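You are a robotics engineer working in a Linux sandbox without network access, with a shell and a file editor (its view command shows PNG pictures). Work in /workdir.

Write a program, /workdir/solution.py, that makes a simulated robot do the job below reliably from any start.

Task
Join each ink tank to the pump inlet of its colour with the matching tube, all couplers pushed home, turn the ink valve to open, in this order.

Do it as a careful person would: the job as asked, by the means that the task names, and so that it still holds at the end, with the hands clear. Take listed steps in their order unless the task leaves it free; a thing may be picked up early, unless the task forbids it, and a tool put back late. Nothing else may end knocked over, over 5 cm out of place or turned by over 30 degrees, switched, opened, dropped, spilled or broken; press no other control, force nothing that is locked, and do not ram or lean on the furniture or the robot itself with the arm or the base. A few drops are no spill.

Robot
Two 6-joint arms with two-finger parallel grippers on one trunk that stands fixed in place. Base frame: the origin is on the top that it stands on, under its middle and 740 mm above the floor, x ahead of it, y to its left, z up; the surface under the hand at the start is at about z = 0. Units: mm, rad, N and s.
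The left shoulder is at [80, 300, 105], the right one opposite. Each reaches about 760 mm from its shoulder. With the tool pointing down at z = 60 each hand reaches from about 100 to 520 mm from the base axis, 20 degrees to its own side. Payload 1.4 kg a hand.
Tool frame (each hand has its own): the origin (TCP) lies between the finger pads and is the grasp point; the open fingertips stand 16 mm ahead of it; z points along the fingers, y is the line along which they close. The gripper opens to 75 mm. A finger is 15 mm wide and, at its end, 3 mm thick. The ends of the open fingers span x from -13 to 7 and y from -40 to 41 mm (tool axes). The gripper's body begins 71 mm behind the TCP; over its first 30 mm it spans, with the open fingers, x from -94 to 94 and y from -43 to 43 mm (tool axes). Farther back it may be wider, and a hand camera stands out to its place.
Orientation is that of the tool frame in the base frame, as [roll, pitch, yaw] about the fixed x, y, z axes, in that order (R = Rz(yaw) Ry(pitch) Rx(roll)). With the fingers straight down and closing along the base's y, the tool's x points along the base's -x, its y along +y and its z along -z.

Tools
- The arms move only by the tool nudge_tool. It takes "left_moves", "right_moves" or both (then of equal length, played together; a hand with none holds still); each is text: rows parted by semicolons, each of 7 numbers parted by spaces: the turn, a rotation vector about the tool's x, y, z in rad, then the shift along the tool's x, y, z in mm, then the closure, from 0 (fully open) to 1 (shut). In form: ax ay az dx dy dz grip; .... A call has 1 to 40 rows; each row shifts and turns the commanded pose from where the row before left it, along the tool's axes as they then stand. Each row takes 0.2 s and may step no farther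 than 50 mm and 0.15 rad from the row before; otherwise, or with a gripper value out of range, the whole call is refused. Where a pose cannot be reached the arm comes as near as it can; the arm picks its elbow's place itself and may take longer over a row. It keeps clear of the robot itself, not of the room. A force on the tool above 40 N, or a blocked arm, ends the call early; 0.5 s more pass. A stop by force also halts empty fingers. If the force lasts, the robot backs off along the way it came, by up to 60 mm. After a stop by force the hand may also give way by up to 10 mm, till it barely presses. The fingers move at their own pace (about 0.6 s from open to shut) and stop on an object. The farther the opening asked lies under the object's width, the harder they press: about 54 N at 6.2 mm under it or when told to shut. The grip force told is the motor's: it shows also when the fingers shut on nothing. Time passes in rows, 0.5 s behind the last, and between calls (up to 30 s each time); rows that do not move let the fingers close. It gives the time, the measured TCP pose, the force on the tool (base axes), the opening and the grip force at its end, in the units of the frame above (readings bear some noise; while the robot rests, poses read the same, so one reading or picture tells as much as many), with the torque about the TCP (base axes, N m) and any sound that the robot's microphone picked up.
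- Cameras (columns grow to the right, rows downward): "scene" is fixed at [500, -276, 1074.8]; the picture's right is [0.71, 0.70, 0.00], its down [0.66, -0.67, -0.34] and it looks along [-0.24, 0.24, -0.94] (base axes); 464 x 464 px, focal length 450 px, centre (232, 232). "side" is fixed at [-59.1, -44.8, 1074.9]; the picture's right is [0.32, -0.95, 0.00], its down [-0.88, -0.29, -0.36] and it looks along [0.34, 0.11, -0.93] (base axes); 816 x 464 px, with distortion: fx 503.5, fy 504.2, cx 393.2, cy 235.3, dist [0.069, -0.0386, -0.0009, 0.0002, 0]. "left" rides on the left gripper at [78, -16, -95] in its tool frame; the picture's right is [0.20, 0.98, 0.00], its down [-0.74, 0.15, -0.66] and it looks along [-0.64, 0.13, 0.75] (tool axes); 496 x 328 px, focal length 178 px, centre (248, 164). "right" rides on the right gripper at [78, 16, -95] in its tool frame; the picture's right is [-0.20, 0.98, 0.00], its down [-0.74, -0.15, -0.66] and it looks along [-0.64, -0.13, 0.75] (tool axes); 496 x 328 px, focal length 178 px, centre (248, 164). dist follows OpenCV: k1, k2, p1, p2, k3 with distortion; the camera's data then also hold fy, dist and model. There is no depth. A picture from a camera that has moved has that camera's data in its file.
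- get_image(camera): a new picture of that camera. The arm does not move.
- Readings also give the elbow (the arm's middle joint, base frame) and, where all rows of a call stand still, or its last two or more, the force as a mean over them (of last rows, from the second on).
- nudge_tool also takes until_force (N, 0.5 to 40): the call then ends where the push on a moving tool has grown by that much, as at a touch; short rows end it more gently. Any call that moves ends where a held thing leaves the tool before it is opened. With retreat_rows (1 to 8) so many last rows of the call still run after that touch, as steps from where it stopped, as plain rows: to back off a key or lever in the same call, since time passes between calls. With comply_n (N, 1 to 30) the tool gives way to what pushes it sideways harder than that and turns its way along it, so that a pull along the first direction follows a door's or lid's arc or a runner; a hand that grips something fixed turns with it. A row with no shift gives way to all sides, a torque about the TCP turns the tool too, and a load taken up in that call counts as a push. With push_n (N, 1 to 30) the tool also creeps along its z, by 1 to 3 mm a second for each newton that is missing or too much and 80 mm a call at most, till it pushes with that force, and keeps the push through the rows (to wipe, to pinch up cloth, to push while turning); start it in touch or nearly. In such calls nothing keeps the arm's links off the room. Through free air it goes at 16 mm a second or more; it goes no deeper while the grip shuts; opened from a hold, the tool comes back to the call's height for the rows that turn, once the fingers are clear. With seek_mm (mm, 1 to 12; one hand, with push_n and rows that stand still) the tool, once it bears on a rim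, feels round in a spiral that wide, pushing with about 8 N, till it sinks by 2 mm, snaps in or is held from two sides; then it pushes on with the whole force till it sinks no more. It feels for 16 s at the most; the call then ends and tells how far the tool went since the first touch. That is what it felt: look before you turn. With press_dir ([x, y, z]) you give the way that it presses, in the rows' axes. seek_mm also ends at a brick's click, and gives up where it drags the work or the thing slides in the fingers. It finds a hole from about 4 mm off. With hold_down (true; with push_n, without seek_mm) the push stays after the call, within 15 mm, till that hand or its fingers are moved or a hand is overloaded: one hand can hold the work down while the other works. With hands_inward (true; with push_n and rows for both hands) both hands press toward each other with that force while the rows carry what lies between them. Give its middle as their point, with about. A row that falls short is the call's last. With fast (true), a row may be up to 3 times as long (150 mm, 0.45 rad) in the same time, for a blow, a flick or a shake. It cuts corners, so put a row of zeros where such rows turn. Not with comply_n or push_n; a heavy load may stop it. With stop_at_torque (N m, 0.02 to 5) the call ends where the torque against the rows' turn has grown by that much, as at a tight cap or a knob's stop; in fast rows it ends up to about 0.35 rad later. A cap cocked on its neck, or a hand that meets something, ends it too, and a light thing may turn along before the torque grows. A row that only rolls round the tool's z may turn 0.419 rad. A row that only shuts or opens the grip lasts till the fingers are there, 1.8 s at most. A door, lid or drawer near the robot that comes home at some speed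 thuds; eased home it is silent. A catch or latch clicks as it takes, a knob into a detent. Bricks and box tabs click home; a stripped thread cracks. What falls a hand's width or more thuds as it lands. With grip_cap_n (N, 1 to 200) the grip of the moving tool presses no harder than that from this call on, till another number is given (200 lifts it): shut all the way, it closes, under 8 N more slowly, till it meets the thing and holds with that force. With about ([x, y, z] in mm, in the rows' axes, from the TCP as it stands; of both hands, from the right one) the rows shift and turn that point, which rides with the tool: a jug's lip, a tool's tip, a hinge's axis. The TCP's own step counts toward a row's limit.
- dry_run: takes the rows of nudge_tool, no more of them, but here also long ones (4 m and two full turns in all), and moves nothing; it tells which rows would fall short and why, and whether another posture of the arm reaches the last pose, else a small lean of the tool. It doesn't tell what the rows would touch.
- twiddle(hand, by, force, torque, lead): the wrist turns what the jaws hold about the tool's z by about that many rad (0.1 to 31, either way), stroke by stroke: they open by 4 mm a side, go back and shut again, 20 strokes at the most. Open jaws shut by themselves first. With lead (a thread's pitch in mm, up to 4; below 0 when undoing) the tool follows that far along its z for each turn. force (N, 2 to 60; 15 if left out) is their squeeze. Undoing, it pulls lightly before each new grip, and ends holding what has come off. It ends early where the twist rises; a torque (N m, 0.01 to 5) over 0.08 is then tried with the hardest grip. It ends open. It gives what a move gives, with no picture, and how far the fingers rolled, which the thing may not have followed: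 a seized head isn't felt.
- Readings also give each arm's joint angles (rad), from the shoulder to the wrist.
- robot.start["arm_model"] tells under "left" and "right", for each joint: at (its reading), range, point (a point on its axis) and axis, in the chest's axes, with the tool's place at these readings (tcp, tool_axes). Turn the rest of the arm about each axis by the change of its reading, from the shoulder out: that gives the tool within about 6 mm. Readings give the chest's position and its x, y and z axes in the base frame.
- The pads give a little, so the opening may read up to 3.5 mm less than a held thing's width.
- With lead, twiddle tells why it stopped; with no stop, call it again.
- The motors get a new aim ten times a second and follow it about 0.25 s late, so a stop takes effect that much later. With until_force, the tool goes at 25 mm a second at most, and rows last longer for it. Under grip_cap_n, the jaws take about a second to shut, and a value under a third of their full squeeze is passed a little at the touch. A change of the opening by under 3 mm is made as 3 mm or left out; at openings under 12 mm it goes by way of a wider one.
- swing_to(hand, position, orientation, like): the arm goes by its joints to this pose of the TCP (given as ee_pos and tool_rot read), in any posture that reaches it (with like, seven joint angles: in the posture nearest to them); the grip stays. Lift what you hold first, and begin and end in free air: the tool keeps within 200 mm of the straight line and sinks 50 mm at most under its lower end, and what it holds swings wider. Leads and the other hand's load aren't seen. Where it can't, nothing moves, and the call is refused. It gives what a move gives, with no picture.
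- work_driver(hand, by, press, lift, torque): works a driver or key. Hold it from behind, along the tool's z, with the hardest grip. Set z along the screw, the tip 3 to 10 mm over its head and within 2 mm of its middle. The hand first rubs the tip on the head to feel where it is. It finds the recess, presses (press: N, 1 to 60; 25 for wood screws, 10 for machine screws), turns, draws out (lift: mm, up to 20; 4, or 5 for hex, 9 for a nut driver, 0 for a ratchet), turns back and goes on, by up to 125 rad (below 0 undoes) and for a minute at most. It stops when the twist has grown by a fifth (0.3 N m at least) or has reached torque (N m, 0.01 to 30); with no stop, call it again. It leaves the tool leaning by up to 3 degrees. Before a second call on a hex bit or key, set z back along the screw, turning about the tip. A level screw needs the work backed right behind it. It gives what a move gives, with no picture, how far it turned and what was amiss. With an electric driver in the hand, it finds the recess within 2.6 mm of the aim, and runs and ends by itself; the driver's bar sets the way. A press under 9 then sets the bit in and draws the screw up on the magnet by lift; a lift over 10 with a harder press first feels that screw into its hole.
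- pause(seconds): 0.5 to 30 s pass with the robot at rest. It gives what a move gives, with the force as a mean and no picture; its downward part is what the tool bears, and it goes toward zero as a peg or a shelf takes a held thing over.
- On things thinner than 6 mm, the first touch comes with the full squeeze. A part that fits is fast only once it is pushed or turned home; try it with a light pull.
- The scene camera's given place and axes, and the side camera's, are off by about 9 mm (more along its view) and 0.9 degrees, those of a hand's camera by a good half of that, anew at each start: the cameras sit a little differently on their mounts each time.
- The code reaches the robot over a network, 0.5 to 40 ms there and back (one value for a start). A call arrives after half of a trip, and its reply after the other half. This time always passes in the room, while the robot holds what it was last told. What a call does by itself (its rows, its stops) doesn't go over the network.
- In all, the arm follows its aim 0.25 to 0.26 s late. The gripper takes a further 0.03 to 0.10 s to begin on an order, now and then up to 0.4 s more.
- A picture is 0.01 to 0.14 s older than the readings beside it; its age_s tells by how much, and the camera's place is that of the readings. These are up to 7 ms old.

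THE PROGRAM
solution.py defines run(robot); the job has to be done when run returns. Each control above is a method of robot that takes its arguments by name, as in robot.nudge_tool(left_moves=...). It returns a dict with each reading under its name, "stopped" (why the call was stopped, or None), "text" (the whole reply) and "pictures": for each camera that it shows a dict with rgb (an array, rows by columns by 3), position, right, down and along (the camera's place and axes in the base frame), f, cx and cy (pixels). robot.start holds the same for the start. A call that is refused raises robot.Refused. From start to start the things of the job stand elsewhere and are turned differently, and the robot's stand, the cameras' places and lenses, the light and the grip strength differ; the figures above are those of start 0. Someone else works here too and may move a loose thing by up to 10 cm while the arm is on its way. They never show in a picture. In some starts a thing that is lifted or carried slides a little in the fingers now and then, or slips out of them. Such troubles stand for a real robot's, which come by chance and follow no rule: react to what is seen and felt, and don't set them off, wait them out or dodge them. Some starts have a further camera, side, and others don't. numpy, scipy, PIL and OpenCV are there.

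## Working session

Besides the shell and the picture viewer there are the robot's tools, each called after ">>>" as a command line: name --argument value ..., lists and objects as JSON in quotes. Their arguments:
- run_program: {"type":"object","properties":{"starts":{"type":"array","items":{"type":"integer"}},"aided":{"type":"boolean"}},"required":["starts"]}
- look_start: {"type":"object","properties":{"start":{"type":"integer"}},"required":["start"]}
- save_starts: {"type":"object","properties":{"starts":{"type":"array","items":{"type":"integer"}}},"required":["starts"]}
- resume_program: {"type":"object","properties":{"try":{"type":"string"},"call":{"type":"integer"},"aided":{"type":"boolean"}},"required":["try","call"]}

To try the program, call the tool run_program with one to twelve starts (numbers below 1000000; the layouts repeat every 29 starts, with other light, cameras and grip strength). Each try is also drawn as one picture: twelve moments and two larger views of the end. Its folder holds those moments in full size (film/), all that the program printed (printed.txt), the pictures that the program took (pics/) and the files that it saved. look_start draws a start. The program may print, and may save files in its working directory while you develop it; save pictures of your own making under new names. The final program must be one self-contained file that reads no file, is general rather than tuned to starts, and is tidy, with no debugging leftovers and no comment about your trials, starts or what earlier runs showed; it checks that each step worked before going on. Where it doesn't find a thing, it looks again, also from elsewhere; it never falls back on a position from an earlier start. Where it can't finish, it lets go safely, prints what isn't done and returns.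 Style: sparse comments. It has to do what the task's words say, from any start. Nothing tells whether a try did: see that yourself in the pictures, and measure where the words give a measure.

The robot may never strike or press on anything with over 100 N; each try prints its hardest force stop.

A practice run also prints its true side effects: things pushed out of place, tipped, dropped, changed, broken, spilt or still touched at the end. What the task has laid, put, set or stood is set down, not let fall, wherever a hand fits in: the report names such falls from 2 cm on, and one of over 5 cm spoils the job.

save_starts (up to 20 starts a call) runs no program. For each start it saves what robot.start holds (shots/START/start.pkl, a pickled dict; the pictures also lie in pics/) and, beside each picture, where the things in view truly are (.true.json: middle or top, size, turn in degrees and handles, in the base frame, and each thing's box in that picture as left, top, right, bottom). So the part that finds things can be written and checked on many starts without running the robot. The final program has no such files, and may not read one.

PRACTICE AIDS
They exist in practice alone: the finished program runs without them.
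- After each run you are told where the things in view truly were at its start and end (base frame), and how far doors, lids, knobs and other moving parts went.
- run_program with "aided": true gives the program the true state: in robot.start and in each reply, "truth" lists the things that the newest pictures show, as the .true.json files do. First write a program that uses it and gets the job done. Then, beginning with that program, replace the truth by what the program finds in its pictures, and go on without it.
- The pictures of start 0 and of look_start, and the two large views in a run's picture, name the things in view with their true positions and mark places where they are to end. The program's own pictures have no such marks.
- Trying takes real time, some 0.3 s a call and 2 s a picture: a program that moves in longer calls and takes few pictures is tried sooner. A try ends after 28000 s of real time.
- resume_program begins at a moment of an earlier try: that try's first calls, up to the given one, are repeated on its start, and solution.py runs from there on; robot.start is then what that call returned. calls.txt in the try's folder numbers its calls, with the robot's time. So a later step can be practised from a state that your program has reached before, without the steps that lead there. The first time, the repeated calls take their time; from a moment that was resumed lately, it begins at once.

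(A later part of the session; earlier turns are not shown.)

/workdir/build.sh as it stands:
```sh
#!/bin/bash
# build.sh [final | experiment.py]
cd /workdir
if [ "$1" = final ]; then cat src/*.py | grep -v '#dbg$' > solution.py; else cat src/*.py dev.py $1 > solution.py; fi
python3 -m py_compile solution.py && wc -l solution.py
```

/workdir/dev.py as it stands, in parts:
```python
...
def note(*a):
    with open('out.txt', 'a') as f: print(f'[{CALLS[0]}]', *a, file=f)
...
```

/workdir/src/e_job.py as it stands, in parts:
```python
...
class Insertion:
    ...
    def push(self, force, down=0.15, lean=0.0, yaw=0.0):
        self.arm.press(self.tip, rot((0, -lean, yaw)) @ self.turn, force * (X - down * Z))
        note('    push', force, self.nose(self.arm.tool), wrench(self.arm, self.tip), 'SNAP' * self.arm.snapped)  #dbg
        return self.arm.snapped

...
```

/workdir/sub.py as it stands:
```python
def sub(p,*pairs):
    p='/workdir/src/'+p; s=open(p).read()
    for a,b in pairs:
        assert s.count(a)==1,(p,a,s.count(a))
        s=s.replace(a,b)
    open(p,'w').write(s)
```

```bash
cd /workdir && sed -n 1,420p src/e_job.py
```

```text
class Grasp(namedtuple("Grasp", "lean turn hold along")):
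    """The hand's lean and its turn from the coupler's heading; the tool point hold meets the axis at along."""

    def on(self, coupler):
        tool = tool_pose((0, 0, 0), coupler.yaw + self.turn, self.lean)
        return shifted(tool, coupler.at(self.along) - tool[:3, :3] @ self.hold)


# The gripper's body needs the greater lean to clear the tanks, and the lesser one to clear the table.
PLUG_GRASPS = [Grasp(0.63, 0, (1.5, 0, 9.5), -5), Grasp(0.735, 0, (1.5, 0, 10), -8.5)]
SEATED_GRASP = Grasp(0.87, 0, (1.5, 0, 9), -7)
# These keep the fingertips above a tube that lies beside the coupler.
SHIFT_GRASPS = [Grasp(lean, turn, (1, 0, 12.5), -3) for turn in (0, np.pi) for lean in (0.15, 0.45, -0.2)]

# Either plugs the coupler into the socket or, given a spot, lays it there for a better grasp.
Step = namedtuple("Step", "arm coupler grasp socket anchor spot")


def plug_pose(held, socket, offset=(0, 0, 0), lean=0.0):
    """The tool pose that brings the held coupler's nose to the socket's mouth, plus an offset and more lean."""
    turn = tool_pose((0, 0, 0), 0, np.arctan2(held.axis[2], -held.axis[0]))[:3, :3]
    turn = rot(-Y * lean) @ rot(np.cross(turn @ held.axis, X)) @ turn
    return pose(turn, socket_at(socket) + offset - turn @ held.at(NOSE_END))


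def extra_lean(panel, held, socket, most):
    """The least lean that keeps the hand clear when the held coupler is home, or None."""
    for lean in np.arange(0, most, 0.01):
        if panel.clearance(plug_pose(held, socket, X * HOME_DEPTH, lean)) > 4:
            return lean
    return None


def under_arch(sockets, coupler):
    """How much a tube between these sockets would be in the way of grasping the coupler."""
    half = np.ptp(SOCKET_Y[sockets]) / 2
    depth = np.sqrt(2 * (TUBE_LENGTH / np.pi) ** 2 - half ** 2)
    x, y, _ = coupler.at(-15) - (-36, SOCKET_Y[sockets].mean(), 0)
    beyond = (np.hypot(min(x, 0) / depth, y / half) - 1) * min(depth, half)
    return max(np.exp(-(beyond / 25) ** 2), 0.6 * (beyond < 0))


def check_hold(arm):
    if not 11 < arm.opening < 16:
        raise Trouble(f"the {arm.name} hand does not hold the coupler")


class Insertion:
    """Feels for a socket's mouth with the held coupler, and pushes the coupler home."""

    # Force, added lean and added yaw. Pushing a little downward as well spares the wrist.
    PUSHES = ((16, 0, 0), (20, 0, 0), (23, 0.03, 0), (26, 0.06, 0), (26, 0.06, 0.04), (26, 0.06, -0.04), (28, 0.09, 0))

    def __init__(self, arm, held, socket, lean):
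        self.arm, self.held, self.socket, self.lean = arm, held, socket, lean
        self.tip, self.turn = held.at(NOSE_END), self.target(0, 0, 0)[:3, :3]
        self.grid = lattice(*[np.arange(-6, 6.1, 0.5)] * 2)
        radius = np.linalg.norm(self.grid, axis=-1)
        self.belief = np.exp(-radius ** 2 / 3) + 0.05 * np.exp(-radius ** 2 / 18)
        self.depths, arm.snapped = [0.0], False

    def target(self, *offset):
        return plug_pose(self.held, self.socket, offset, self.lean)

    def nose(self, tool):
        return carry(tool, self.tip) - socket_at(self.socket)

    def push(self, force, down=0.15, lean=0.0, yaw=0.0):
        self.arm.press(self.tip, rot((0, -lean, yaw)) @ self.turn, force * (X - down * Z))
        note('    push', force, self.nose(self.arm.tool), wrench(self.arm, self.tip), 'SNAP' * self.arm.snapped)  #dbg
        return self.arm.snapped

    def drive(self):
        """Pushes harder and harder. Tells whether the coupler snapped in."""
        if self.arm.snapped or any(self.push(force, 0.35, lean, yaw) for force, lean, yaw in self.PUSHES):
            note('    home')  #dbg
            pass  #dbg
        self.push(12)
        return self.push(0)

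    def touch(self):
        """Tries the likeliest place of the mouth. Tells whether the coupler is in the socket."""
        arm, face = self.arm, np.median(self.depths)
        aim = self.grid.reshape(-1, 2)[np.argmax(cv2.GaussianBlur(self.belief, (0, 0), 2.5))]
        arm.move(self.target(-14, *aim), self.target(-5, *aim), pace=4)
        miss = np.clip(self.nose(arm.tool)[1:] - aim, -6, 6)
        arm.move(self.target(face + 1.5, *(aim - miss)), pace=2.5, free=False)
        note('   touch', aim, miss, self.nose(arm.tool))  #dbg
        check_hold(arm)
        self.push(5)
        first = self.nose(arm.tool)[0]
        self.push(11)
        seen = self.nose(arm.loaded_tool(X * 11))
        note('    seen', seen)  #dbg
        if seen[0] > face + 2.5 or self.nose(arm.tool)[0] > first + 3.5:
            if self.drive() or self.nose(arm.tool)[0] > face + 6.5:
                return True
        else:
            self.push(0)
        self.belief *= 1 - 0.85 * np.exp(-(np.linalg.norm(self.grid - seen[1:], axis=-1) / 1.7) ** 4)
        self.depths.append(np.clip(seen[0], -2.5, 2.5))
        arm.move(shifted(arm.tool, -12 * X), pace=6)
        return False


class Job:
    def __init__(self, robot):
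        self.panel = Panel()
        self.arms = [Arm(robot, name, self.panel) for name in SIDES]
        self.views, self.loose, self.setbacks = [], [], Counter()

    def use(self, arm):
        for other in self.arms:
            if other is not arm:
                other.park()
        return arm

    def nearest_first(self, y):
        return sorted(self.arms, key=lambda arm: -arm.side * (y + arm.model[7]))

    def find_panel(self):
        for _ in range(3):
            for arm in self.arms[::-1]:
                self.views += self.use(arm).calibrate()
            colours = all(len(arm.sightings) >= 3 for arm in self.arms) and read_colours(self.views)
            if colours:
                self.panel.colours = colours
                return
        raise Trouble("the sockets were not found")

    def look_from(self, arm, places, lean=0.0):
        views = []
        for place in places:
            target = arm.leant(place, 0, lean)
            if target is not None:
                self.use(arm).travel(target, FULL_OPENING)
                views.append(arm.look())
        return views

    def survey(self, variant=0):
        """New views of the whole table; each variant looks from other places."""
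        back, aside = SURVEY_SHIFTS[variant % len(SURVEY_SHIFTS)]
        self.views = []
        for arm in sorted(self.arms, key=lambda arm: arm.parked):
            places = [(x - back, arm.side * (y + aside), z) for x, y, z in TABLE_LOOKS]
            self.views += self.look_from(arm, places[::1 if arm.parked else -1])

    def glance(self, y):
        """New views of the table around this y."""
        arm = min(self.nearest_first(y), key=lambda arm: arm.parked or arm.side * (y + arm.model[7]) < -40)
        way = 1 if arm.tool[1, 3] < y else -1
        self.views = self.look_from(arm, [(-150, y - 70 * way, 130), (-85, y, 130), (-150, y + 70 * way, 130)])

    def can_grasp(self, arm, grasp, coupler):
        tool = grasp.on(coupler)
        tops = [other.at(np.array([-BODY_HALF, 0, BODY_HALF])) + BODY_R * Z for other in self.loose]
        x, y, z = carry(inv(tool), np.reshape(tops, (-1, 3))).T
        crushed = np.any((abs(x) < 97) & (abs(y) < 50) & (z < -68))
        return not crushed and self.panel.clearance(tool) > 2 and arm.reaches(tool, shifted(tool, Z * 50))

    def can_plug(self, arm, held, socket):
        lean = extra_lean(self.panel, held, socket, 0.015)
        tool = plug_pose(held, socket, X * HOME_DEPTH, lean or 0)
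        return lean is not None and arm.reaches(tool, shifted(tool, (-60, 0, 50)))

    def direct(self, coupler, socket, anchor):
        for arm, grasp in itertools.product(self.nearest_first((SOCKET_Y[socket] + coupler.centre[1]) / 2), PLUG_GRASPS):
            if self.can_plug(arm, coupler.moved(inv(grasp.on(coupler))), socket) and self.can_grasp(arm, grasp, coupler):
                yield Step(arm, coupler, grasp, socket, anchor, None)

    def spots(self, coupler, socket, anchor):
        """Places to lay the coupler, best first; anchor is the tube's other end."""
        ahead = (SOCKET_Y[socket] + coupler.centre[1]) / 2
        zone = lattice(np.arange(-30, 21, 5), np.arange(-20, 21, 4), (2.5, 10, 25, 40)).reshape(-1, 3)
        rated = []
        for x, y, yaw in itertools.product((-80, -110, -140, -170), np.arange(-360, 361, 20), (0, -0.6, 0.6, -1.4, 1.4)):
            spot = Coupler(coupler.colour, (x, y, BODY_R), heading(yaw))
            stretch = max(0, np.linalg.norm(spot.centre - anchor) - 150)
            rated.append((abs(y - ahead) / 6 + stretch / 2 + 30 * abs(yaw) + abs(x + 100) / 10, spot))
        rated = sorted(rated, key=lambda pair: pair[0])[:120]
        points = np.vstack([carry(pose(rot(Z * spot.yaw), spot.centre * [1, 1, 0]), zone) for _, spot in rated])
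        crowding = occupied(self.views, points, coupler).reshape(len(rated), -1).mean(1)
        return [rated[i][1] for i in np.argsort([cost for cost, _ in rated] + 1500 * crowding)]

    def indirect(self, coupler, socket, anchor):
        holds = [(arm, grasp) for grasp in SHIFT_GRASPS for arm in self.nearest_first(coupler.centre[1])
                 if self.can_grasp(arm, grasp, coupler)]
        if not holds:
            return
        spots, first = self.spots(coupler, socket, anchor), self.setbacks[coupler.colour] // 2 % len(holds)
        for ready, spot in itertools.product((True, False), spots):
            if not ready or any(self.direct(spot, socket, anchor)):
                for arm, grasp in holds[first:] + holds[:first]:
                    if self.can_grasp(arm, grasp, spot):
                        yield Step(arm, coupler, grasp, socket, anchor, spot)

    def pairings(self, colour):
        """(coupler, socket, the tube's other end) for what is left of a tube; left ends go to left sockets."""
        free, couplers = self.panel.free(colour), [c for c in self.loose if c.colour == colour]
        if len(free) == 1:
            other = next(i for i in self.panel.plugged if self.panel.colours[i] == colour)
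            return [(coupler, free[0], socket_at(other)) for coupler in couplers]
        if len(couplers) == 2:
            first, second = couplers
            if np.cross(first.axis + second.axis + X / 2, first.centre - second.centre)[2] < 0:
                first, second = second, first
            return [(first, free[0], second.centre), (second, free[1], first.centre)]
        return [(c, min(free, key=lambda i: abs(SOCKET_Y[i] - c.centre[1])), c.centre) for c in couplers]

    def cost(self, coupler, socket, anchor):
        """Rates a pairing: a begun tube comes first, then one that covers no coupler and does not cross itself."""
        free = self.panel.free(coupler.colour)
        cost = 30 * self.setbacks[coupler.colour]
        if len(free) == 1:
            return cost - 80
        crosses = (SOCKET_Y[socket] > anchor[1]) != (socket == free[0])
        drag = max(0, np.linalg.norm(socket_at(socket) - anchor) - 200)
        covered = sum(under_arch(free, other) for other in self.loose if other.colour != coupler.colour)
        return cost + 90 * crosses + drag / 8 + 25 * covered

    def choose(self, colours):
        """The best step that the views allow, or None."""
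        self.loose = [coupler for colour in COLOURS if self.views and self.panel.free(colour)
                      for coupler in find_couplers(self.views, colour)[:len(self.panel.free(colour))]]
        rated = []
        for colour in colours:
            for pairing in self.pairings(colour):
                beside, over = clutter(self.views, pairing[0])
                cost = self.cost(*pairing) + 60 * beside + 100 * over
                note(' option', cs(pairing[0]), 'to', SOCKET_Y[pairing[1]], f'clutter {beside:.2f} {over:.2f} cost {cost:.0f}')  #dbg
                if beside < 0.4 and self.setbacks[colour] % 3 < 2:
                    rated.append((cost, self.direct(*pairing)))
                rated.append((cost + 30, self.indirect(*pairing)))
        for _, steps in sorted(rated, key=lambda pair: pair[0]):
            for step in itertools.islice(steps, 3):
                if step.arm.clears_itself(*step.arm.route(step.grasp.on(step.coupler))):
                    return step
        return None

    def pick(self, step):
        """Takes the coupler up. Returns it in the tool frame."""
        arm, coupler = self.use(step.arm), step.coupler
        for height in (45, 20):
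            above_it = shifted(step.grasp.on(coupler), Z * height - 8 * coupler.axis * np.cos(step.grasp.turn))
            if height == 45:
                arm.travel(above_it, GRASP_OPENING)
            else:
                arm.move(above_it, pace=15)
            miss = arm.tool[:3, 3] - above_it[:3, 3]
            view = arm.look()
            coupler = refit(view, coupler)
            if coupler is None:
                raise Trouble(f"the {step.coupler.colour} coupler is not where it was seen")
            note('  pre', height, cs(coupler), f'{nose_first([view], coupler):.2f}', miss)  #dbg
            mark(coupler)  #dbg
        arm.move(shifted(step.grasp.on(coupler), -np.clip(0.6 * miss, -1.5, 1.5)), pace=8, free=False)
        note('  at', dg(difference(arm.tool, step.grasp.on(coupler))), arm.reply[arm.name + '_wrist_force'])  #dbg
        arm.set_opening(0)
        note('  closed', arm.opening, dg(difference(arm.tool, step.grasp.on(coupler))))  #dbg
        check_hold(arm)
        held = coupler.moved(inv(arm.tool))
        arm.move(shifted(arm.tool, Z * (CARRY_Z - coupler.centre[2])), pace=15)
        check_hold(arm)
        return Coupler(held.colour, held.centre * [1, 0, 1], unit(held.axis * [1, 0, 1]))

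    @staticmethod
    def bring(arm, held, target):
        """Carries the coupler, low and clear of the plugged ones, to a tool pose."""
        def on_the_way(tool):
            coupler = held.moved(tool)
            return shifted(tool, (min(0, CARRY_X - NOSE_END - coupler.centre[0]), 0, CARRY_Z - coupler.centre[2]))

        arm.move(on_the_way(arm.tool), on_the_way(target), target, pace=20)

    def measure(self, arm, held, socket):
        """Finds the coupler in the fingers, with the table behind it."""
        targets = [plug_pose(held, socket, (CARRY_X, 0, 0), lean) for lean in (-0.45, -0.3, -0.15, 0)]
        self.bring(arm, held, next((t for t in targets if arm.reaches(t) and self.panel.clearance(t) > 6), targets[-1]))
        check_hold(arm)
        found = fit_held(arm.look(), held, (2.5, 0.04))
        note('  held', cs(held), '->', cs(found), arm.opening)  #dbg
        mark(found.moved(arm.tool))  #dbg
        if found.quality < 0.45:
            raise Trouble(f"the {held.colour} coupler does not sit well in the fingers")
        return found

    def plug(self, arm, held, socket):
        for _ in range(4):
            held = self.measure(arm, held, socket)
            lean = extra_lean(self.panel, held, socket, 0.075)
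            if lean is None:
                raise Trouble("the hand would touch a tank")
            insertion = Insertion(arm, held, socket, lean)
            arm.move(insertion.target(-40, 0, 8), insertion.target(-16, 0, 0), pace=15)
            arm.look()
            try:
                if any(insertion.touch() for _ in range(6)):
                    return
            except Stopped:
                check_hold(arm)
        raise Trouble(f"the {held.colour} coupler does not go in")

    def push_home(self, arm, socket, depth):
        """Takes a new hold of a coupler that is in its socket, and pushes it in."""
        coupler = seated(self.panel.colours[socket], socket, depth)
        tool = SEATED_GRASP.on(coupler)
        self.use(arm).travel(shifted(tool, (-15, 0, 30)), GRASP_OPENING)
        arm.look()
        arm.move(tool, pace=8, free=False)
        arm.set_opening(0)
        try:
            check_hold(arm)
            Insertion(arm, coupler.moved(inv(arm.tool)), socket, 0).drive()
        finally:
            self.let_go(arm)

    def lay(self, arm, held, grasp, spot):
        tool = grasp.on(spot)
        tool = shifted(tool, Z * max(0, BODY_R + 1 - held.moved(tool).centre[2]))
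        self.bring(arm, held, shifted(tool, Z * 25))
        arm.move(tool, pace=8, free=False)

    @staticmethod
    def let_go(arm):
        arm.set_opening(max(GRASP_OPENING, arm.opening + 8 * (arm.grip == 1)))
        back = -heading(yaw_of(arm.tool)) * np.hypot(*arm.tool[:2, 2])
        arm.move(shifted(arm.tool, 18 * back + 14 * Z), shifted(arm.tool, 40 * back + 50 * Z), pace=12)

    def take(self, step):
        """Does a step. If it fails, what is in the hand goes back to where it lay."""
        note('STEP', step.arm.name, cs(step.coupler), 'to', SOCKET_Y[step.socket], step.grasp[:2], step.spot and cs(step.spot))  #dbg
        arm = step.arm
        try:
            held = self.pick(step)
            if step.spot is None:
                self.plug(arm, held, step.socket)
                self.panel.plugged.add(step.socket)
            else:
                self.lay(arm, held, step.grasp, step.spot)
        except Trouble:
            if arm.grip == 1 and arm.opening > 2 and arm.tool[2, 3] > step.coupler.centre[2] + 22:
                self.lay(arm, step.coupler.moved(inv(step.grasp.on(step.coupler))), step.grasp, step.coupler)
            raise
        finally:
            self.let_go(arm)
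        if step.spot is None and not arm.snapped:
            self.push_home(arm, step.socket, HOME_DEPTH - 2)

    def all_home(self):
        """Looks at every socket; pushes in a coupler that stands out, and frees a socket that has lost its own."""
        self.survey()
        sound = True
        for socket, colour in enumerate(self.panel.colours):
            arm, y = self.nearest_first(SOCKET_Y[socket])[0], SOCKET_Y[socket]
            out, views = standing_out(self.views, colour, socket), []
            for place in ((-60, y, 110), (-40, y + 15, 120), (-90, y - 15, 110)):
                if out is None or out > 2.5:
                    views += self.look_from(arm, [place])
                    out = standing_out(views, colour, socket)
            note('  seat', socket, colour, out, len(views))  #dbg
            if out is None:
                self.panel.plugged.discard(socket)
                sound = False
            elif out > 2.5:
                self.push_home(arm, socket, HOME_DEPTH - out)
                sound &= not arm.snapped
        return sound

    def next_step(self, last):
        """Goes on with the tube of the last step if it can, else with any."""
        if last and self.panel.free(last.coupler.colour):
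            y = SOCKET_Y[last.socket]
            plugged = last.socket in self.panel.plugged
            self.glance(np.clip(last.anchor[1], y - 250, y + 250) if plugged else (last.spot or last.coupler).centre[1])
            ends = len(self.panel.free(last.coupler.colour))
            step = self.choose([last.coupler.colour])
            if step and sum(c.colour == last.coupler.colour for c in self.loose) == ends:
                return step
        for variant in range(len(SURVEY_SHIFTS)):
            if last or variant or not self.views:
                self.survey(variant)
            step = self.choose(COLOURS)
            if step:
                return step
        return None

    def join_tubes(self):
        step = None
        for _ in range(60):
            try:
                if len(self.panel.plugged) == len(SOCKET_Y) and self.all_home():
                    return
                if len(self.panel.plugged) < len(SOCKET_Y):
                    step = self.next_step(step)
                    if step is None:
                        break
                    self.take(step)
            except Trouble as trouble:
                note('TROUBLE', trouble)  #dbg
                if step:
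                    self.setbacks[step.coupler.colour] += 1
        missing = [colour for colour in COLOURS if self.panel.free(colour)]
        raise Trouble(f"these tubes are not joined: {', '.join(missing)}" if missing else "a coupler may not be home")

    def find_lever(self, arm):
        for x, y, z in ((-40, 20, 170), (-60, 0, 150), (-20, 35, 180), (-40, -20, 170)):
            for view in self.look_from(arm, [(x, y * arm.side, z)]):
                bearing = lever_bearing(view)
                note('  lever', bearing and np.degrees(bearing))  #dbg
                if bearing is not None:
                    return bearing
        raise Trouble("the valve's lever was not found")

    def lever_hand(self):
        """An arm, and a turn of its tool, with which the fingertips can follow the lever."""
        places = [HUB + LEVER_REACH * heading(bearing) + Z * z for bearing in (-0.9, -2, -3) for z in (0, 35)]
        for lean, arm, yaw in itertools.product((0.45, 0.6, 0.75), self.arms[::-1], (0.35, 0, 0.7)):
            tools = [tool_pose(place, -arm.side * yaw, lean) for place in places]
```

```bash
cd /workdir && sed -n 421,900p src/e_job.py
```

```text
            if arm.reaches(*tools) and min(map(self.panel.clearance, tools)) > 5:
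                return arm, tools[0][:3, :3]
        raise Trouble("the valve is out of reach")

    def push_lever(self, arm, turn, bearing):
        """Pushes the lever round with the shut fingers till it meets its stop."""
        def place(angle):
            return HUB + LEVER_REACH * heading(angle) - 1.5 * Z

        def angle_now():
            return bearing_of(carry(arm.tool, pad) - HUB)

        pad, force = Z * 12, 0
        start = pose(turn, place(bearing + 0.6) - turn @ pad)
        arm.travel(shifted(start, Z * 35), 0)
        arm.move(start, pace=8)
        for _ in range(30):
            angle = angle_now()
            arm.press(pad, turn, force * heading(angle - 0.1 - np.pi / 2), place(angle - 0.15) - carry(arm.tool, pad))
            note('    turn', force, np.degrees(angle_now()).round(), carry(arm.tool, pad), wrench(arm, pad), arm.reply['text'].split('left_ee')[0][:80], arm.reply['text'].split('chest axes')[-1][50:150])  #dbg
            if angle - angle_now() < 0.06:
                force += 1.5
            if force > (6 if angle < LEVER_OPEN + 0.5 else 14) or angle < LEVER_OPEN:
                break
        arm.press(pad, turn, 0 * X)
        back = pose(turn, place(angle_now() + 0.3) - turn @ pad)
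        arm.move(back, shifted(back, Z * 45), pace=10)

    def open_valve(self):
        arm, turn = self.lever_hand()
        for _ in range(5):
            bearing = self.find_lever(arm)
            if bearing < LEVER_OPEN + 0.08:
                return
            try:
                self.push_lever(arm, turn, bearing)
            except Stopped:
                arm.move(shifted(arm.tool, Z * 45))
        raise Trouble("the valve does not turn")


def run(robot):
    job = Job(robot)
    try:
        job.find_panel()
        job.join_tubes()
        job.open_valve()
    except (Trouble, robot.Refused) as trouble:
        print(f"Not done: {trouble}; the valve is not open.")
        note('FAILED', trouble)  #dbg
    for arm in job.arms:
        try:
            arm.park()
        except (Trouble, robot.Refused) as trouble:
            print(f"The {arm.name} arm is not drawn back: {trouble}.")
```

```bash
cd /workdir && python3 - <<'E'
from sub import sub
sub('e_job.py',('''        if self.arm.snapped or any(self.push(force, 0.35, lean, yaw) for force, lean, yaw in self.PUSHES):
            note('    home')  #dbg
            pass  #dbg
        self.push(12)
''','''        for force, lean, yaw in self.PUSHES:
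            if self.arm.snapped:
                break
            self.push(force, 0.35, lean, yaw)
        self.push(12)
'''))
E
./build.sh final && ./build.sh
```

```text
1520 solution.py
1575 solution.py
```

>>> run_program --starts '[0,3,7,12]'

```text
start 0: the program did not end by itself; ended at 516 s after 433 calls; force stops 0; side effects: none; picture: runs/024_start0/film.png
truly, at the start (base frame, mm): magenta ink tube middle [266.0, 296.0, 3.0]; magenta coupler middle [370.0, 314.0, 8.0], turned -98.0 degrees; magenta coupler middle [361.0, 251.0, 8.0], turned -98.0 degrees; cyan ink tube middle [180.0, 56.0, 4.0]; cyan coupler middle [267.0, 115.0, 7.0], turned -72.0 degrees; cyan coupler middle [284.0, 57.0, 8.0], turned -75.0 degrees; white ink tube middle [283.0, 65.0, 3.0]; white coupler middle [386.0, 94.0, 8.0], turned -91.0 degrees; white coupler middle [382.0, 30.0, 8.0], turned -91.0 degrees; black ink tube middle [226.0, -20.0, 3.0]; black coupler middle [330.0, -27.0, 8.0], turned -113.0 degrees; black coupler middle [310.0, -88.0, 8.0], turned -112.0 degrees; yellow ink tube middle [249.0, -174.0, 3.0]; yellow coupler middle [355.0, -185.0, 8.0], turned -113.0 degrees; yellow coupler middle [329.0, -244.0, 8.0], turned -113.0 degrees; green ink tube middle [297.0, -389.0, 3.0]
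truly, at the end (base frame, mm): magenta ink tube middle [266.0, 296.0, 3.0]; magenta coupler middle [370.0, 314.0, 8.0], turned -98.0 degrees; magenta coupler middle [361.0, 251.0, 8.0], turned -98.0 degrees; cyan ink tube middle [153.0, 60.0, 4.0]; cyan coupler middle [262.0, 107.0, 8.0], turned -81.0 degrees; cyan coupler middle [237.0, -18.0, 8.0], turned -114.0 degrees; white ink tube middle [232.0, -10.0, 5.0]; white coupler middle [333.0, 44.0, 8.0], turned -77.0 degrees; white coupler middle [330.0, -30.0, 8.0], turned -81.0 degrees; black ink tube middle [224.0, -72.0, 3.0]; black coupler middle [331.0, -65.0, 8.0], turned -98.0 degrees; black coupler middle [318.0, -91.0, 8.0], turned -83.0 degrees; yellow ink tube middle [365.0, -170.0, 26.0]; yellow coupler middle [422.0, -30.0, 44.0], turned -91.0 degrees; yellow coupler middle [422.0, -310.0, 45.0], turned -91.0 degrees; green ink tube middle [328.0, -179.0, 24.0]

start 3: the simulator could not run this start; take another

start 7: the program ran to its end; ended at 785 s after 545 calls; force stops 0; side effects: none; picture: runs/024_start7/film.png
truly, at the start (base frame, mm): magenta ink tube middle [288.0, 303.0, 3.0]; magenta coupler middle [386.0, 342.0, 8.0], turned -86.0 degrees; magenta coupler middle [391.0, 278.0, 8.0], turned -86.0 degrees; cyan ink tube middle [169.0, 47.0, 3.0]; cyan coupler middle [272.0, 73.0, 8.0], turned -94.0 degrees; cyan coupler middle [268.0, 9.0, 8.0], turned -94.0 degrees; white ink tube middle [293.0, 17.0, 3.0]; white coupler middle [399.0, 20.0, 8.0], turned -106.0 degrees; white coupler middle [381.0, -41.0, 8.0], turned -106.0 degrees; black ink tube middle [235.0, -154.0, 3.0]; black coupler middle [332.0, -100.0, 8.0], turned -76.0 degrees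; black coupler middle [337.0, -181.0, 8.0], turned -87.0 degrees; yellow ink tube middle [277.0, -246.0, 3.0]; yellow coupler middle [386.0, -238.0, 8.0], turned -99.0 degrees; yellow coupler middle [366.0, -294.0, 8.0], turned -101.0 degrees; green ink tube middle [200.0, -406.0, 3.0]
truly, at the end (base frame, mm): magenta ink tube middle [330.0, 39.0, 24.0]; magenta coupler middle [422.0, 120.0, 45.0], turned -90.0 degrees; magenta coupler middle [422.0, -40.0, 45.0], turned -90.0 degrees; cyan ink tube middle [370.0, 126.0, 43.0]; cyan coupler middle [422.0, 240.0, 45.0], turned -89.0 degrees; cyan coupler middle [422.0, 1.0, 45.0], turned -92.0 degrees; white ink tube middle [326.0, -181.0, 25.0]; white coupler middle [422.0, -120.0, 45.0], turned -89.0 degrees; white coupler middle [422.0, -240.0, 45.0], turned -90.0 degrees; black ink tube middle [349.0, 137.0, 27.0]; black coupler middle [422.0, 180.0, 45.0], turned -90.0 degrees; black coupler middle [422.0, 41.0, 45.0], turned -93.0 degrees; yellow ink tube middle [361.0, -220.0, 32.0]; yellow coupler middle [422.0, -80.0, 45.0], turned -90.0 degrees; yellow coupler middle [422.0, -360.0, 45.0], turned -91.0 degrees; green ink tube middle [328.0, -228.0, 24.0]

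start 12: the program ran to its end; ended at 878 s after 629 calls; force stops 0; side effects: none; picture: runs/024_start12/film.png
truly, at the start (base frame, mm): magenta ink tube middle [175.0, 329.0, 3.0]; magenta coupler middle [276.0, 298.0, 8.0], turned -125.0 degrees; magenta coupler middle [240.0, 246.0, 8.0], turned -125.0 degrees; cyan ink tube middle [265.0, 162.0, 3.0]; cyan coupler middle [350.0, 224.0, 8.0], turned -71.0 degrees; cyan coupler middle [371.0, 164.0, 8.0], turned -71.0 degrees; white ink tube middle [204.0, 45.0, 3.0]; white coupler middle [308.0, 65.0, 8.0], turned -97.0 degrees; white coupler middle [300.0, 1.0, 8.0], turned -97.0 degrees; black ink tube middle [262.0, -113.0, 3.0]; black coupler middle [350.0, -64.0, 8.0], turned -71.0 degrees; black coupler middle [370.0, -125.0, 8.0], turned -71.0 degrees; yellow ink tube middle [194.0, -188.0, 3.0]; yellow coupler middle [290.0, -145.0, 8.0], turned -84.0 degrees; yellow coupler middle [297.0, -208.0, 8.0], turned -84.0 degrees; green ink tube middle [293.0, -395.0, 3.0]
truly, at the end (base frame, mm): magenta ink tube middle [341.0, -32.0, 10.0]; magenta coupler middle [421.0, 9.0, 44.0], turned -87.0 degrees; magenta coupler middle [396.0, 41.0, 8.0], turned -52.0 degrees; cyan ink tube middle [347.0, 175.0, 21.0]; cyan coupler middle [422.0, 290.0, 45.0], turned -90.0 degrees; cyan coupler middle [421.0, 51.0, 45.0], turned -93.0 degrees; white ink tube middle [326.0, -131.0, 25.0]; white coupler middle [422.0, -70.0, 45.0], turned -89.0 degrees; white coupler middle [422.0, -190.0, 45.0], turned -90.0 degrees; black ink tube middle [329.0, 167.0, 25.0]; black coupler middle [422.0, 230.0, 45.0], turned -90.0 degrees; black coupler middle [422.0, 90.0, 45.0], turned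 -90.0 degrees; yellow ink tube middle [361.0, -170.0, 32.0]; yellow coupler middle [422.0, -30.0, 45.0], turned -90.0 degrees; yellow coupler middle [422.0, -310.0, 45.0], turned -90.0 degrees; green ink tube middle [328.0, -179.0, 24.0]
Not done: these tubes are not joined: magenta; the valve is not open.
```

```bash
cd /workdir; tail -40 runs/024_start0/out.txt; cat runs/024_start0/printed.txt | tail; tail -3 runs/024_start0/calls.txt; tail -1 runs/024_start7/out.txt runs/024_start12/out.txt
```

```text
[339]   at [ 0.2 -2.4  3.2 -0.6 -0.4  0.3] [0.6, 0.1, 0.7]
[340]   closed 13.0 [ 0.7 -1.7  3.3 -0.4 -0.3 -0.2]
[351]  option white [-102.5   54.     7.5] yaw 16 pit 0.0 q 3.78 to -60.0 clutter 0.02 0.02 cost 254
[351]  option white [-107.9   -1.3    7.5] yaw 20 pit -0.0 q 3.62 to -180.0 clutter 0.00 0.02 cost 170
[354] STEP left white [-107.9   -1.3    7.5] yaw 20 pit -0.0 q 3.62 to -180.0 (0.45, 0) white [-110.   -20.     7.5] yaw 0 pit 0.0 q 0.00
[356]    refit white [-107.3   -1.3    6.8] yaw 20 pit -2.3 q 0.95
[356]   pre 45 white [-107.8   -1.6    7.4] yaw 20 pit -0.0 q 4.57 0.36 [ 1.4 -1.8  2.8]
[358]    refit white [-107.    -1.2    6.7] yaw 20 pit -0.4 q 0.95
[358]   pre 20 white [-107.8   -1.6    7.3] yaw 20 pit -0.2 q 5.51 0.30 [ 1.8 -1.3  2.6]
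[359]   at [-1.  -2.3  1.6 -0.2 -0.4  0.1] [0.2, -1.4, -0.2]
[360]   closed 13.2 [-0.4 -2.   0.3 -0.5 -0.2  0.1]
[371]  option white [-102.6   54.     7.5] yaw 15 pit 0.0 q 3.60 to -60.0 clutter 0.01 0.01 cost 253
[371]  option white [-103.5  -23.7    7.6] yaw 8 pit -0.3 q 3.72 to -180.0 clutter 0.13 0.29 cost 206
[374] STEP left white [-103.5  -23.7    7.6] yaw 8 pit -0.3 q 3.72 to -180.0 (0.45, 0) white [-110.     0.     7.5] yaw 0 pit 0.0 q 0.00
[376]    refit white [-102.   -23.5    6.3] yaw 9 pit -2.9 q 0.95
[376]   pre 45 white [-103.4  -23.9    7.6] yaw 8 pit -0.3 q 4.67 0.39 [ 0.7 -2.   2.9]
[378]    refit white [-102.   -23.8    7.1] yaw 8 pit -1.9 q 0.98
[378]   pre 20 white [-103.2  -24.1    7.8] yaw 8 pit -0.6 q 5.65 0.29 [-0.  -0.4  2.6]
[379]   at [ 0.4 -0.7  0.4 -0.2 -0.1 -0.1] [0.3, -0.4, 0.8]
[380]   closed 13.2 [ 0.3 -0.7  0.2 -0.2 -0.1 -0.1]
[391]  option white [-102.8   54.     7.5] yaw 15 pit -0.1 q 3.53 to -60.0 clutter 0.00 0.02 cost 253
[391]  option white [-105.8   -3.3    7.5] yaw 18 pit -0.2 q 3.60 to -180.0 clutter 0.00 0.10 cost 178
[394] STEP left white [-105.8   -3.3    7.5] yaw 18 pit -0.2 q 3.60 to -180.0 (0.45, 0) white [-110.    20.     7.5] yaw 0 pit 0.0 q 0.00
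[396]    refit white [-104.6   -3.2    6.4] yaw 18 pit -0.9 q 0.93
[396]   pre 45 white [-105.7   -3.7    7.4] yaw 18 pit -0.2 q 4.53 0.39 [ 0.5 -1.4  3.8]
[398]    refit white [-104.7   -3.5    6.9] yaw 18 pit -1.5 q 0.98
[398]   pre 20 white [-105.5   -3.8    7.4] yaw 18 pit -0.3 q 5.51 0.31 [ 0.1 -0.9  1.6]
[399]   at [ 0.9 -0.3  0.9 -0.3 -0.2  0.2] [-0.3, -0.5, 0.5]
[400]   closed 13.2 [ 0.6 -0.3  0.6 -0.1 -0.2 -0.1]
[411]  option white [-103.2   54.2    7.5] yaw 14 pit -0.0 q 3.80 to -60.0 clutter 0.10 0.16 cost 273
[411]  option white [-103.9   18.3    7.6] yaw 26 pit -0.8 q 3.95 to -180.0 clutter 0.01 0.02 cost 171
[413] STEP left white [-103.9   18.3    7.6] yaw 26 pit -0.8 q 3.95 to -180.0 (0.45, 0) white [-110.   -20.     7.5] yaw 0 pit 0.0 q 0.00
[415]    refit white [-103.5   18.5    8. ] yaw 25 pit -7.2 q 0.91
[415]   pre 45 white [-103.6   18.5    8. ] yaw 25 pit -5.1 q 4.85 0.38 [ 0.  -0.4  2.8]
[417]    refit white [-103.    18.8    8.1] yaw 25 pit -8.4 q 0.91
[417]   pre 20 white [-103.7   18.4    8.5] yaw 25 pit -6.1 q 5.76 0.18 [ 0.  -0.5  2.7]
[418]   at [-0.5 -1.4  1.2 -0.3 -0.4 -0. ] [0.1, -0.4, 0.3]
[419]   closed 13.4 [-0.2 -1.   1.  -0.4  0.  -0.5]
[430]  option white [-102.9   53.9    7.4] yaw 13 pit -0.0 q 3.32 to -60.0 clutter 0.04 0.01 cost 255
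[430]  option white [-106.   -20.3    7.5] yaw 9 pit -0.3 q 3.50 to -180.0 clutter 0.08 0.14 cost 187
431 515.5 s dry_run
432 515.7 s dry_run
433 515.7 s dry_runtail: option used in invalid context -- 1
```

View /workdir/runs/024_start7/film.png

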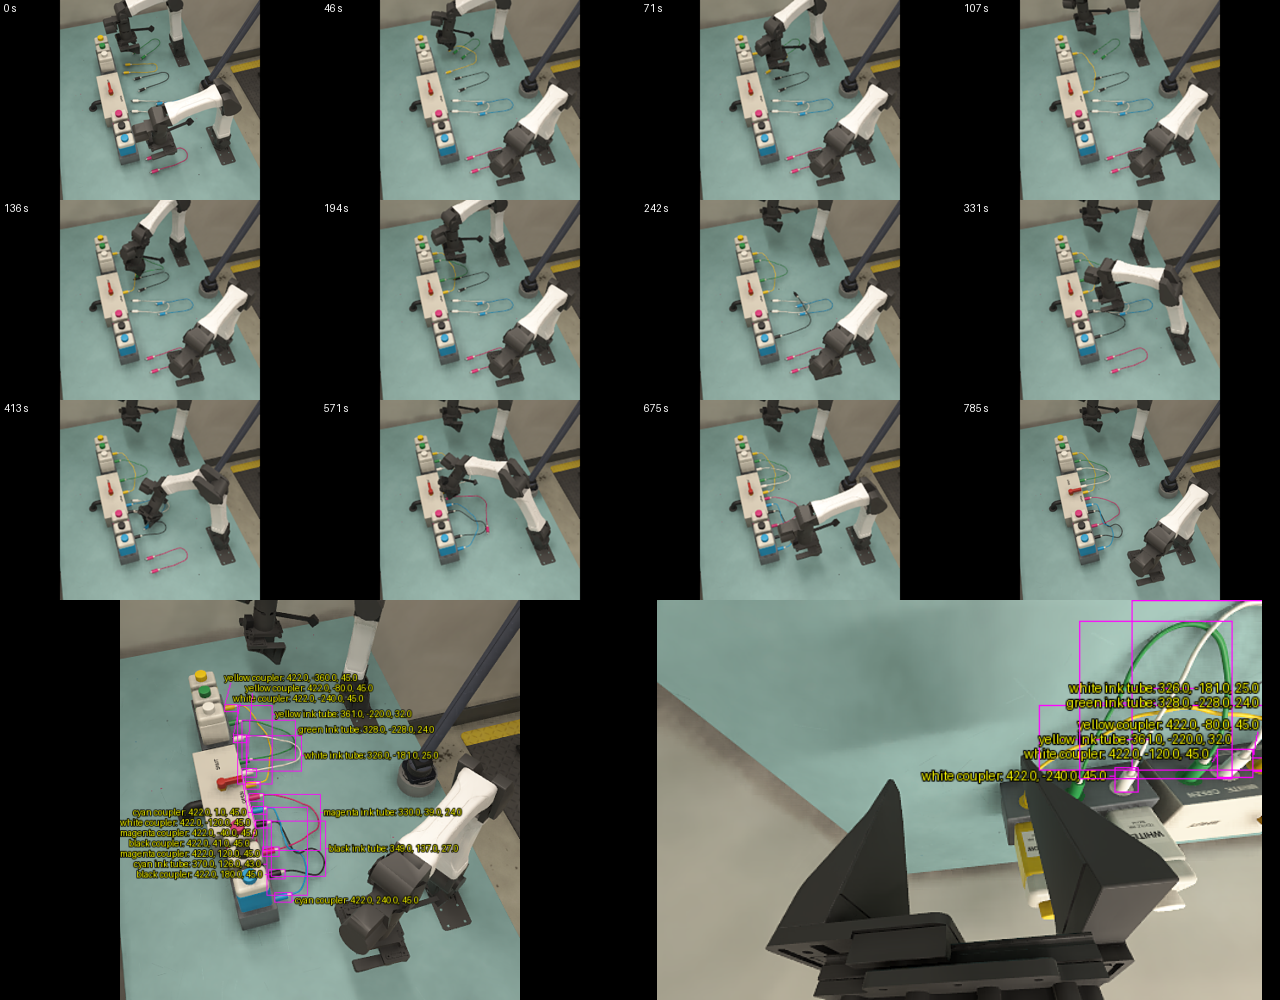

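```bash
cd /workdir && ls runs/024_start0 | head; cat runs/024_start0/printed.txt; for s in 0 7 12; do tail -n 2 runs/024_start$s/out.txt; done; grep -n "STEP\|TROUBLE\|STOP\|FAILED" runs/024_start0/out.txt; ls -la --time-style=full-iso runs/024_start0 runs/024_start0/pics | tail -8
```

```text
calls.txt
film
film.png
out.txt
pics
printed.txt
solution.py
[430]  option white [-102.9   53.9    7.4] yaw 13 pit -0.0 q 3.32 to -60.0 clutter 0.04 0.01 cost 255
[430]  option white [-106.   -20.3    7.5] yaw 9 pit -0.3 q 3.50 to -180.0 clutter 0.08 0.14 cost 187
[544]   lever -179.87284378580543
[545] END 1899 cpu 201
[628] FAILED these tubes are not joined: magenta
[629] END 1977 cpu 203
13:[26] STEP right yellow [-107.  -233.     7.5] yaw -24 pit -0.2 q 7.75 to -300.0 (0.735, 0) None
31:[57] STEP right yellow [ -78.8 -178.3    7.6] yaw 34 pit -0.3 q 2.20 to -20.0 (0.63, 0) None
56:[96] STEP right green [ -44.1 -330.7    7.5] yaw 9 pit -0.1 q 3.51 to -100.0 (0.735, 0) None
73:[126] STEP right green [-126.3 -286.8    7.5] yaw -66 pit 0.0 q 3.00 to -240.0 (0.735, 0) None
97:[167] STEP left white [-54.4  39.5   7.5] yaw -1 pit -0.1 q 5.80 to -180.0 (0.15, 0) white [-140.   -40.     7.5] yaw 0 pit 0.0 q 0.00
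104:[175] TROUBLE the left hand does not hold the coupler
107:[183] STEP right white [-54.5  40.1   7.5] yaw -0 pit -0.1 q 3.10 to -180.0 (0.735, 0) None
115:[196] TROUBLE the hand would touch a tank
118:[203] STEP right white [-55.2  37.7   7.6] yaw 26 pit -0.1 q 2.67 to -180.0 (0.15, 0) white [-110.   100.     7.5] yaw 0 pit 0.0 q 0.00
125:[211] TROUBLE the right hand does not hold the coupler
128:[220] STEP left white [-55.6  37.8   7.5] yaw 26 pit -0.2 q 4.03 to -180.0 (0.45, 0) white [-80.  -20.    7.5] yaw -34 pit 0.0 q 0.00
137:[238] STEP left white [-72.8 -15.8   7.5] yaw 11 pit 0.1 q 2.33 to -180.0 (0.15, 0) white [-110.     0.     7.5] yaw 0 pit 0.0 q 0.00
144:[246] TROUBLE the left hand does not hold the coupler
147:[254] STEP left white [-71.  -18.7   7.6] yaw 12 pit 0.0 q 3.48 to -180.0 (0.45, 0) white [-110.     0.     7.5] yaw 0 pit 0.0 q 0.00
156:[274] STEP left white [-107.3   -0.8    7.5] yaw 20 pit -0.1 q 3.60 to -180.0 (0.45, 0) white [-110.   -20.     7.5] yaw 0 pit 0.0 q 0.00
165:[294] STEP left white [-102.2  -21.     7.7] yaw 10 pit -0.3 q 2.85 to -180.0 (0.45, 0) white [-110.     0.     7.5] yaw 0 pit 0.0 q 0.00
174:[314] STEP left white [-106.6   -1.     7.5] yaw 18 pit 0.0 q 3.66 to -180.0 (0.45, 0) white [-110.   -20.     7.5] yaw 0 pit 0.0 q 0.00
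183:[334] STEP left white [-102.7  -21.8    7.6] yaw 8 pit -0.3 q 3.06 to -180.0 (0.45, 0) white [-110.     0.     7.5] yaw 0 pit 0.0 q 0.00
192:[354] STEP left white [-107.9   -1.3    7.5] yaw 20 pit -0.0 q 3.62 to -180.0 (0.45, 0) white [-110.   -20.     7.5] yaw 0 pit 0.0 q 0.00
201:[374] STEP left white [-103.5  -23.7    7.6] yaw 8 pit -0.3 q 3.72 to -180.0 (0.45, 0) white [-110.     0.     7.5] yaw 0 pit 0.0 q 0.00
210:[394] STEP left white [-105.8   -3.3    7.5] yaw 18 pit -0.2 q 3.60 to -180.0 (0.45, 0) white [-110.    20.     7.5] yaw 0 pit 0.0 q 0.00
219:[413] STEP left white [-103.9   18.3    7.6] yaw 26 pit -0.8 q 3.95 to -180.0 (0.45, 0) white [-110.   -20.     7.5] yaw 0 pit 0.0 q 0.00
-rw-r--r-- 1 agent agent    195 1970-01-01 00:00:00.000000000 +0000 460_left.json
-rw-r--r-- 1 agent agent 275179 1970-01-01 00:00:00.000000000 +0000 460_left.png
-rw-r--r-- 1 agent agent    195 1970-01-01 00:00:00.000000000 +0000 469_left.json
-rw-r--r-- 1 agent agent 275534 1970-01-01 00:00:00.000000000 +0000 469_left.png
-rw-r--r-- 1 agent agent    196 1970-01-01 00:00:00.000000000 +0000 472_left.json
-rw-r--r-- 1 agent agent 278000 1970-01-01 00:00:00.000000000 +0000 472_left.png
-rw-r--r-- 1 agent agent    196 1970-01-01 00:00:00.000000000 +0000 474_left.json
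-rw-r--r-- 1 agent agent 276592 1970-01-01 00:00:00.000000000 +0000 474_left.png
```

```bash
cd /workdir && grep -n "STEP\|TROUBLE\|STOP\|FAILED\|seat\|lever" runs/024_start7/out.txt; echo; grep -n "STEP\|TROUBLE\|STOP\|FAILED\|seat\|lever" runs/024_start12/out.txt; tail -n 30 runs/024_start12/out.txt
```

```text
13:[26] STEP right yellow [ -69.8 -233.2    7.4] yaw -10 pit -0.0 q 5.09 to -300.0 (0.735, 0) None
31:[57] STEP right yellow [ -60.6 -180.9    7.5] yaw 24 pit 0.1 q 2.40 to -20.0 (0.63, 0) None
57:[97] STEP right green [-167.4 -264.     7.8] yaw 33 pit -0.1 q 3.05 to -100.0 (0.735, 0) None
74:[127] STEP right green [-133.8 -287.6    7.7] yaw -69 pit -0.0 q 3.37 to -240.0 (0.735, 0) None
98:[167] STEP left black [-104.6  -39.9    7.5] yaw 14 pit 0.2 q 4.96 to 240.0 (0.735, 0) None
122:[217] STEP left black [-165.1   12.4    7.9] yaw -77 pit -0.1 q 2.02 to 100.0 (0.45, 0) black [-80.  140.    7.5] yaw 0 pit 0.0 q 0.00
130:[235] STEP left black [-70.6 127.4   7.5] yaw -35 pit 0.1 q 2.51 to 100.0 (0.735, 0) None
152:[275] STEP left cyan [-163.    81.5    7.5] yaw 0 pit -0.4 q 1.63 to 60.0 (0.63, 0) None
169:[305] STEP left cyan [-156.8  129.3    7.6] yaw 21 pit 0.3 q 1.84 to 300.0 (0.45, 0) cyan [-80.  180.    7.5] yaw 0 pit 0.0 q 0.00
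177:[323] STEP left cyan [-73.8 181.    7.5] yaw 31 pit 0.0 q 1.48 to 300.0 (0.735, 0) None
197:[363] STEP right white [-55.4  19.1   7.5] yaw -16 pit 0.0 q 6.12 to -180.0 (0.735, 0) None
214:[392] STEP right white [-119.1   -7.     7.5] yaw 60 pit 0.2 q 3.35 to -60.0 (0.63, 0) None
231:[431] STEP left magenta [-46.  337.1   7.7] yaw 3 pit 0.3 q 2.34 to 20.0 (0.63, 0) None
248:[460] STEP left magenta [-162.6  222.4    8. ] yaw 76 pit 0.1 q 1.50 to 180.0 (0.15, 0) magenta [-110.    60.     7.5] yaw 0 pit 0.0 q 0.00
256:[478] STEP left magenta [-88.  102.3   7.5] yaw 40 pit 0.1 q 2.44 to 180.0 (0.735, 0) None
277:[524]   seat 0 cyan -1.5 0
278:[524]   seat 1 black -1.75 0
279:[524]   seat 2 magenta -1.25 0
280:[524]   seat 3 black -0.75 0
281:[524]   seat 4 cyan -0.5 0
282:[524]   seat 5 magenta -1.75 0
283:[524]   seat 6 yellow -1.0 0
284:[524]   seat 7 white 1.5 0
285:[524]   seat 8 green -1.5 0
286:[524]   seat 9 white 2.5 0
287:[524]   seat 10 green -2.0 0
288:[524]   seat 11 yellow -0.75 0
289:[526]   lever -89.03844613100527
314:[544]   lever -179.87284378580543

13:[26] STEP left cyan [-85.8 233.5   7.5] yaw 18 pit -0.2 q 5.72 to 300.0 (0.735, 0) None
30:[55] STEP left cyan [-72.6 178.4   7.5] yaw -31 pit -0.0 q 1.68 to 60.0 (0.63, 0) None
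56:[96] STEP right yellow [-138.8 -198.4    7.7] yaw 6 pit -0.2 q 4.44 to -300.0 (0.735, 0) None
83:[139] STEP right yellow [-143.8 -141.     7.6] yaw 39 pit -0.2 q 3.72 to -20.0 (0.45, 0) yellow [ -80.  -180.     7.5] yaw 0 pit 0.0 q 0.00
91:[157] STEP right yellow [ -76.1 -178.7    7.5] yaw 33 pit 0.4 q 2.87 to -20.0 (0.63, 0) None
115:[197] STEP right green [ -53.6 -327.2    7.8] yaw 15 pit 0.1 q 3.48 to -100.0 (0.735, 0) None
132:[227] STEP right green [-126.8 -281.1    7.8] yaw -64 pit 0.1 q 3.03 to -240.0 (0.735, 0) None
154:[267] STEP left black [-86.4 -54.7   7.5] yaw 19 pit -0.1 q 5.75 to 240.0 (0.735, 0) None
170:[295] STEP left black [-160.9    3.4    7.4] yaw -77 pit -0.6 q 1.72 to 100.0 (0.45, 0) black [-80.  200.    7.5] yaw 0 pit 0.0 q 0.00
178:[313] STEP left black [-50.3 161.3   7.5] yaw -13 pit -0.0 q 3.84 to 100.0 (0.735, 0) None
198:[353] STEP right white [-134.8   24.3    7.6] yaw -5 pit -0.3 q 3.84 to -180.0 (0.735, 0) None
218:[405] STEP right white [-147.2    3.7    7.8] yaw 70 pit 0.1 q 1.74 to -60.0 (0.63, 0) None
236:[448] STEP left magenta [-159.7  308.9    7.8] yaw -35 pit 0.2 q 1.91 to 180.0 (0.15, 0) magenta [-140.   240.     7.5] yaw 0 pit 0.0 q 0.00
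245:[466] STEP left magenta [-137.5  239.5    7.5] yaw -1 pit -0.7 q 2.45 to 20.0 (0.63, 0) None
262:[495] STEP right magenta [-162.8  106.2    7.3] yaw 119 pit -0.0 q 1.53 to 180.0 (0.15, 0) magenta [-80.   40.    7.5] yaw 0 pit 0.0 q 0.00
271:[531] STEP left magenta [-40.6  52.9   7.5] yaw 29 pit 0.2 q 2.33 to 180.0 (0.735, 0) None
278:[539] TROUBLE the left hand does not hold the coupler
280:[546] STEP left magenta [-39.2  48.    7.5] yaw 36 pit 0.0 q 1.44 to 180.0 (0.735, 0) None
287:[554] TROUBLE the left hand does not hold the coupler
293:[628] FAILED these tubes are not joined: magenta
[500]    refit magenta [-165.6  111.     6. ] yaw 119 pit 1.2 q 0.89
[500]   pre 20 magenta [-164.7  108.5    9. ] yaw 119 pit -0.0 q 3.19 0.69 [ 1.4 -0.7 -0. ]
[501]   at [ 0.8  0.3  5.   0.5 -0.4  0.2] [0.2, 0.2, 0.8]
[502]   closed 12.0 [ 0.1  1.5  4.4  0.6 -0.5  0.3]
[513]  option magenta [-41.3  54.1   7.4] yaw 35 pit -0.1 q 1.71 to 180.0 clutter 0.44 0.76 cost 22
[530]  option magenta [-40.6  52.9   7.5] yaw 29 pit 0.2 q 2.33 to 180.0 clutter 0.00 0.41 cost -39
[531] STEP left magenta [-40.6  52.9   7.5] yaw 29 pit 0.2 q 2.33 to 180.0 (0.735, 0) None
[533]    refit magenta [-39.2  53.6   6.8] yaw 30 pit -0.3 q 0.65
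[533]   pre 45 magenta [-40.4  52.8   7.6] yaw 30 pit 0.4 q 2.98 0.28 [ 3.2 -0.8  3.9]
[535]    refit magenta [-42.6  50.8   7.9] yaw 30 pit 1.9 q 0.64
[535]   pre 20 magenta [-40.2  52.7   6.8] yaw 30 pit 0.7 q 3.62 0.00 [ 5.  -1.8  8. ]
[536]   at [ 2.8 -3.4 16.8 -0.5 -2.2 -0.4] [-3.9, -1.3, 7.6]
[537]   closed 0.0 [ 0.3 -0.4 12.1 -0.2 -1.8 -0.4]
[539] TROUBLE the left hand does not hold the coupler
[545]  option magenta [-39.2  48.    7.5] yaw 36 pit 0.0 q 1.44 to 180.0 clutter 0.02 0.52 cost 3
[546] STEP left magenta [-39.2  48.    7.5] yaw 36 pit 0.0 q 1.44 to 180.0 (0.735, 0) None
[548]    refit magenta [-38.4  48.    7.3] yaw 37 pit 0.2 q 0.65
[548]   pre 45 magenta [-38.7  47.8   7.4] yaw 37 pit 0.3 q 2.10 0.19 [0.  0.1 0.6]
[550]    refit magenta [-37.2  49.4   6.6] yaw 37 pit 0.6 q 0.58
[550]   pre 20 magenta [-38.8  47.9   7.4] yaw 37 pit 0.5 q 2.68 0.00 [-0.   1.5  3.4]
[551]   at [-1.7 -2.  13.9 -0.1 -0.8 -0.4] [-2.5, 0.2, 5.3]
[552]   closed 0.0 [ 2.9 -4.4 12.1 -0.6 -1.7 -0.3]
[554] TROUBLE the left hand does not hold the coupler
[560]  option magenta [-40.2  49.3   7.5] yaw 35 pit -0.1 q 1.35 to 180.0 clutter 0.02 0.58 cost 40
[577]  option magenta [-40.2  49.5   7.4] yaw 38 pit -0.1 q 2.70 to 180.0 clutter 0.00 0.44 cost 24
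[594]  option magenta [-40.7  50.6   6.7] yaw 42 pit -0.7 q 1.97 to 180.0 clutter 0.96 0.60 cost 98
[611]  option magenta [-40.2  49.6   7.4] yaw 39 pit -0.2 q 2.36 to 180.0 clutter 0.02 0.25 cost 6
[628]  option magenta [-40.9  49.    7.5] yaw 37 pit -0.0 q 0.77 to 180.0 clutter 0.68 0.91 cost 112
[628] FAILED these tubes are not joined: magenta
[629] END 1977 cpu 203
```

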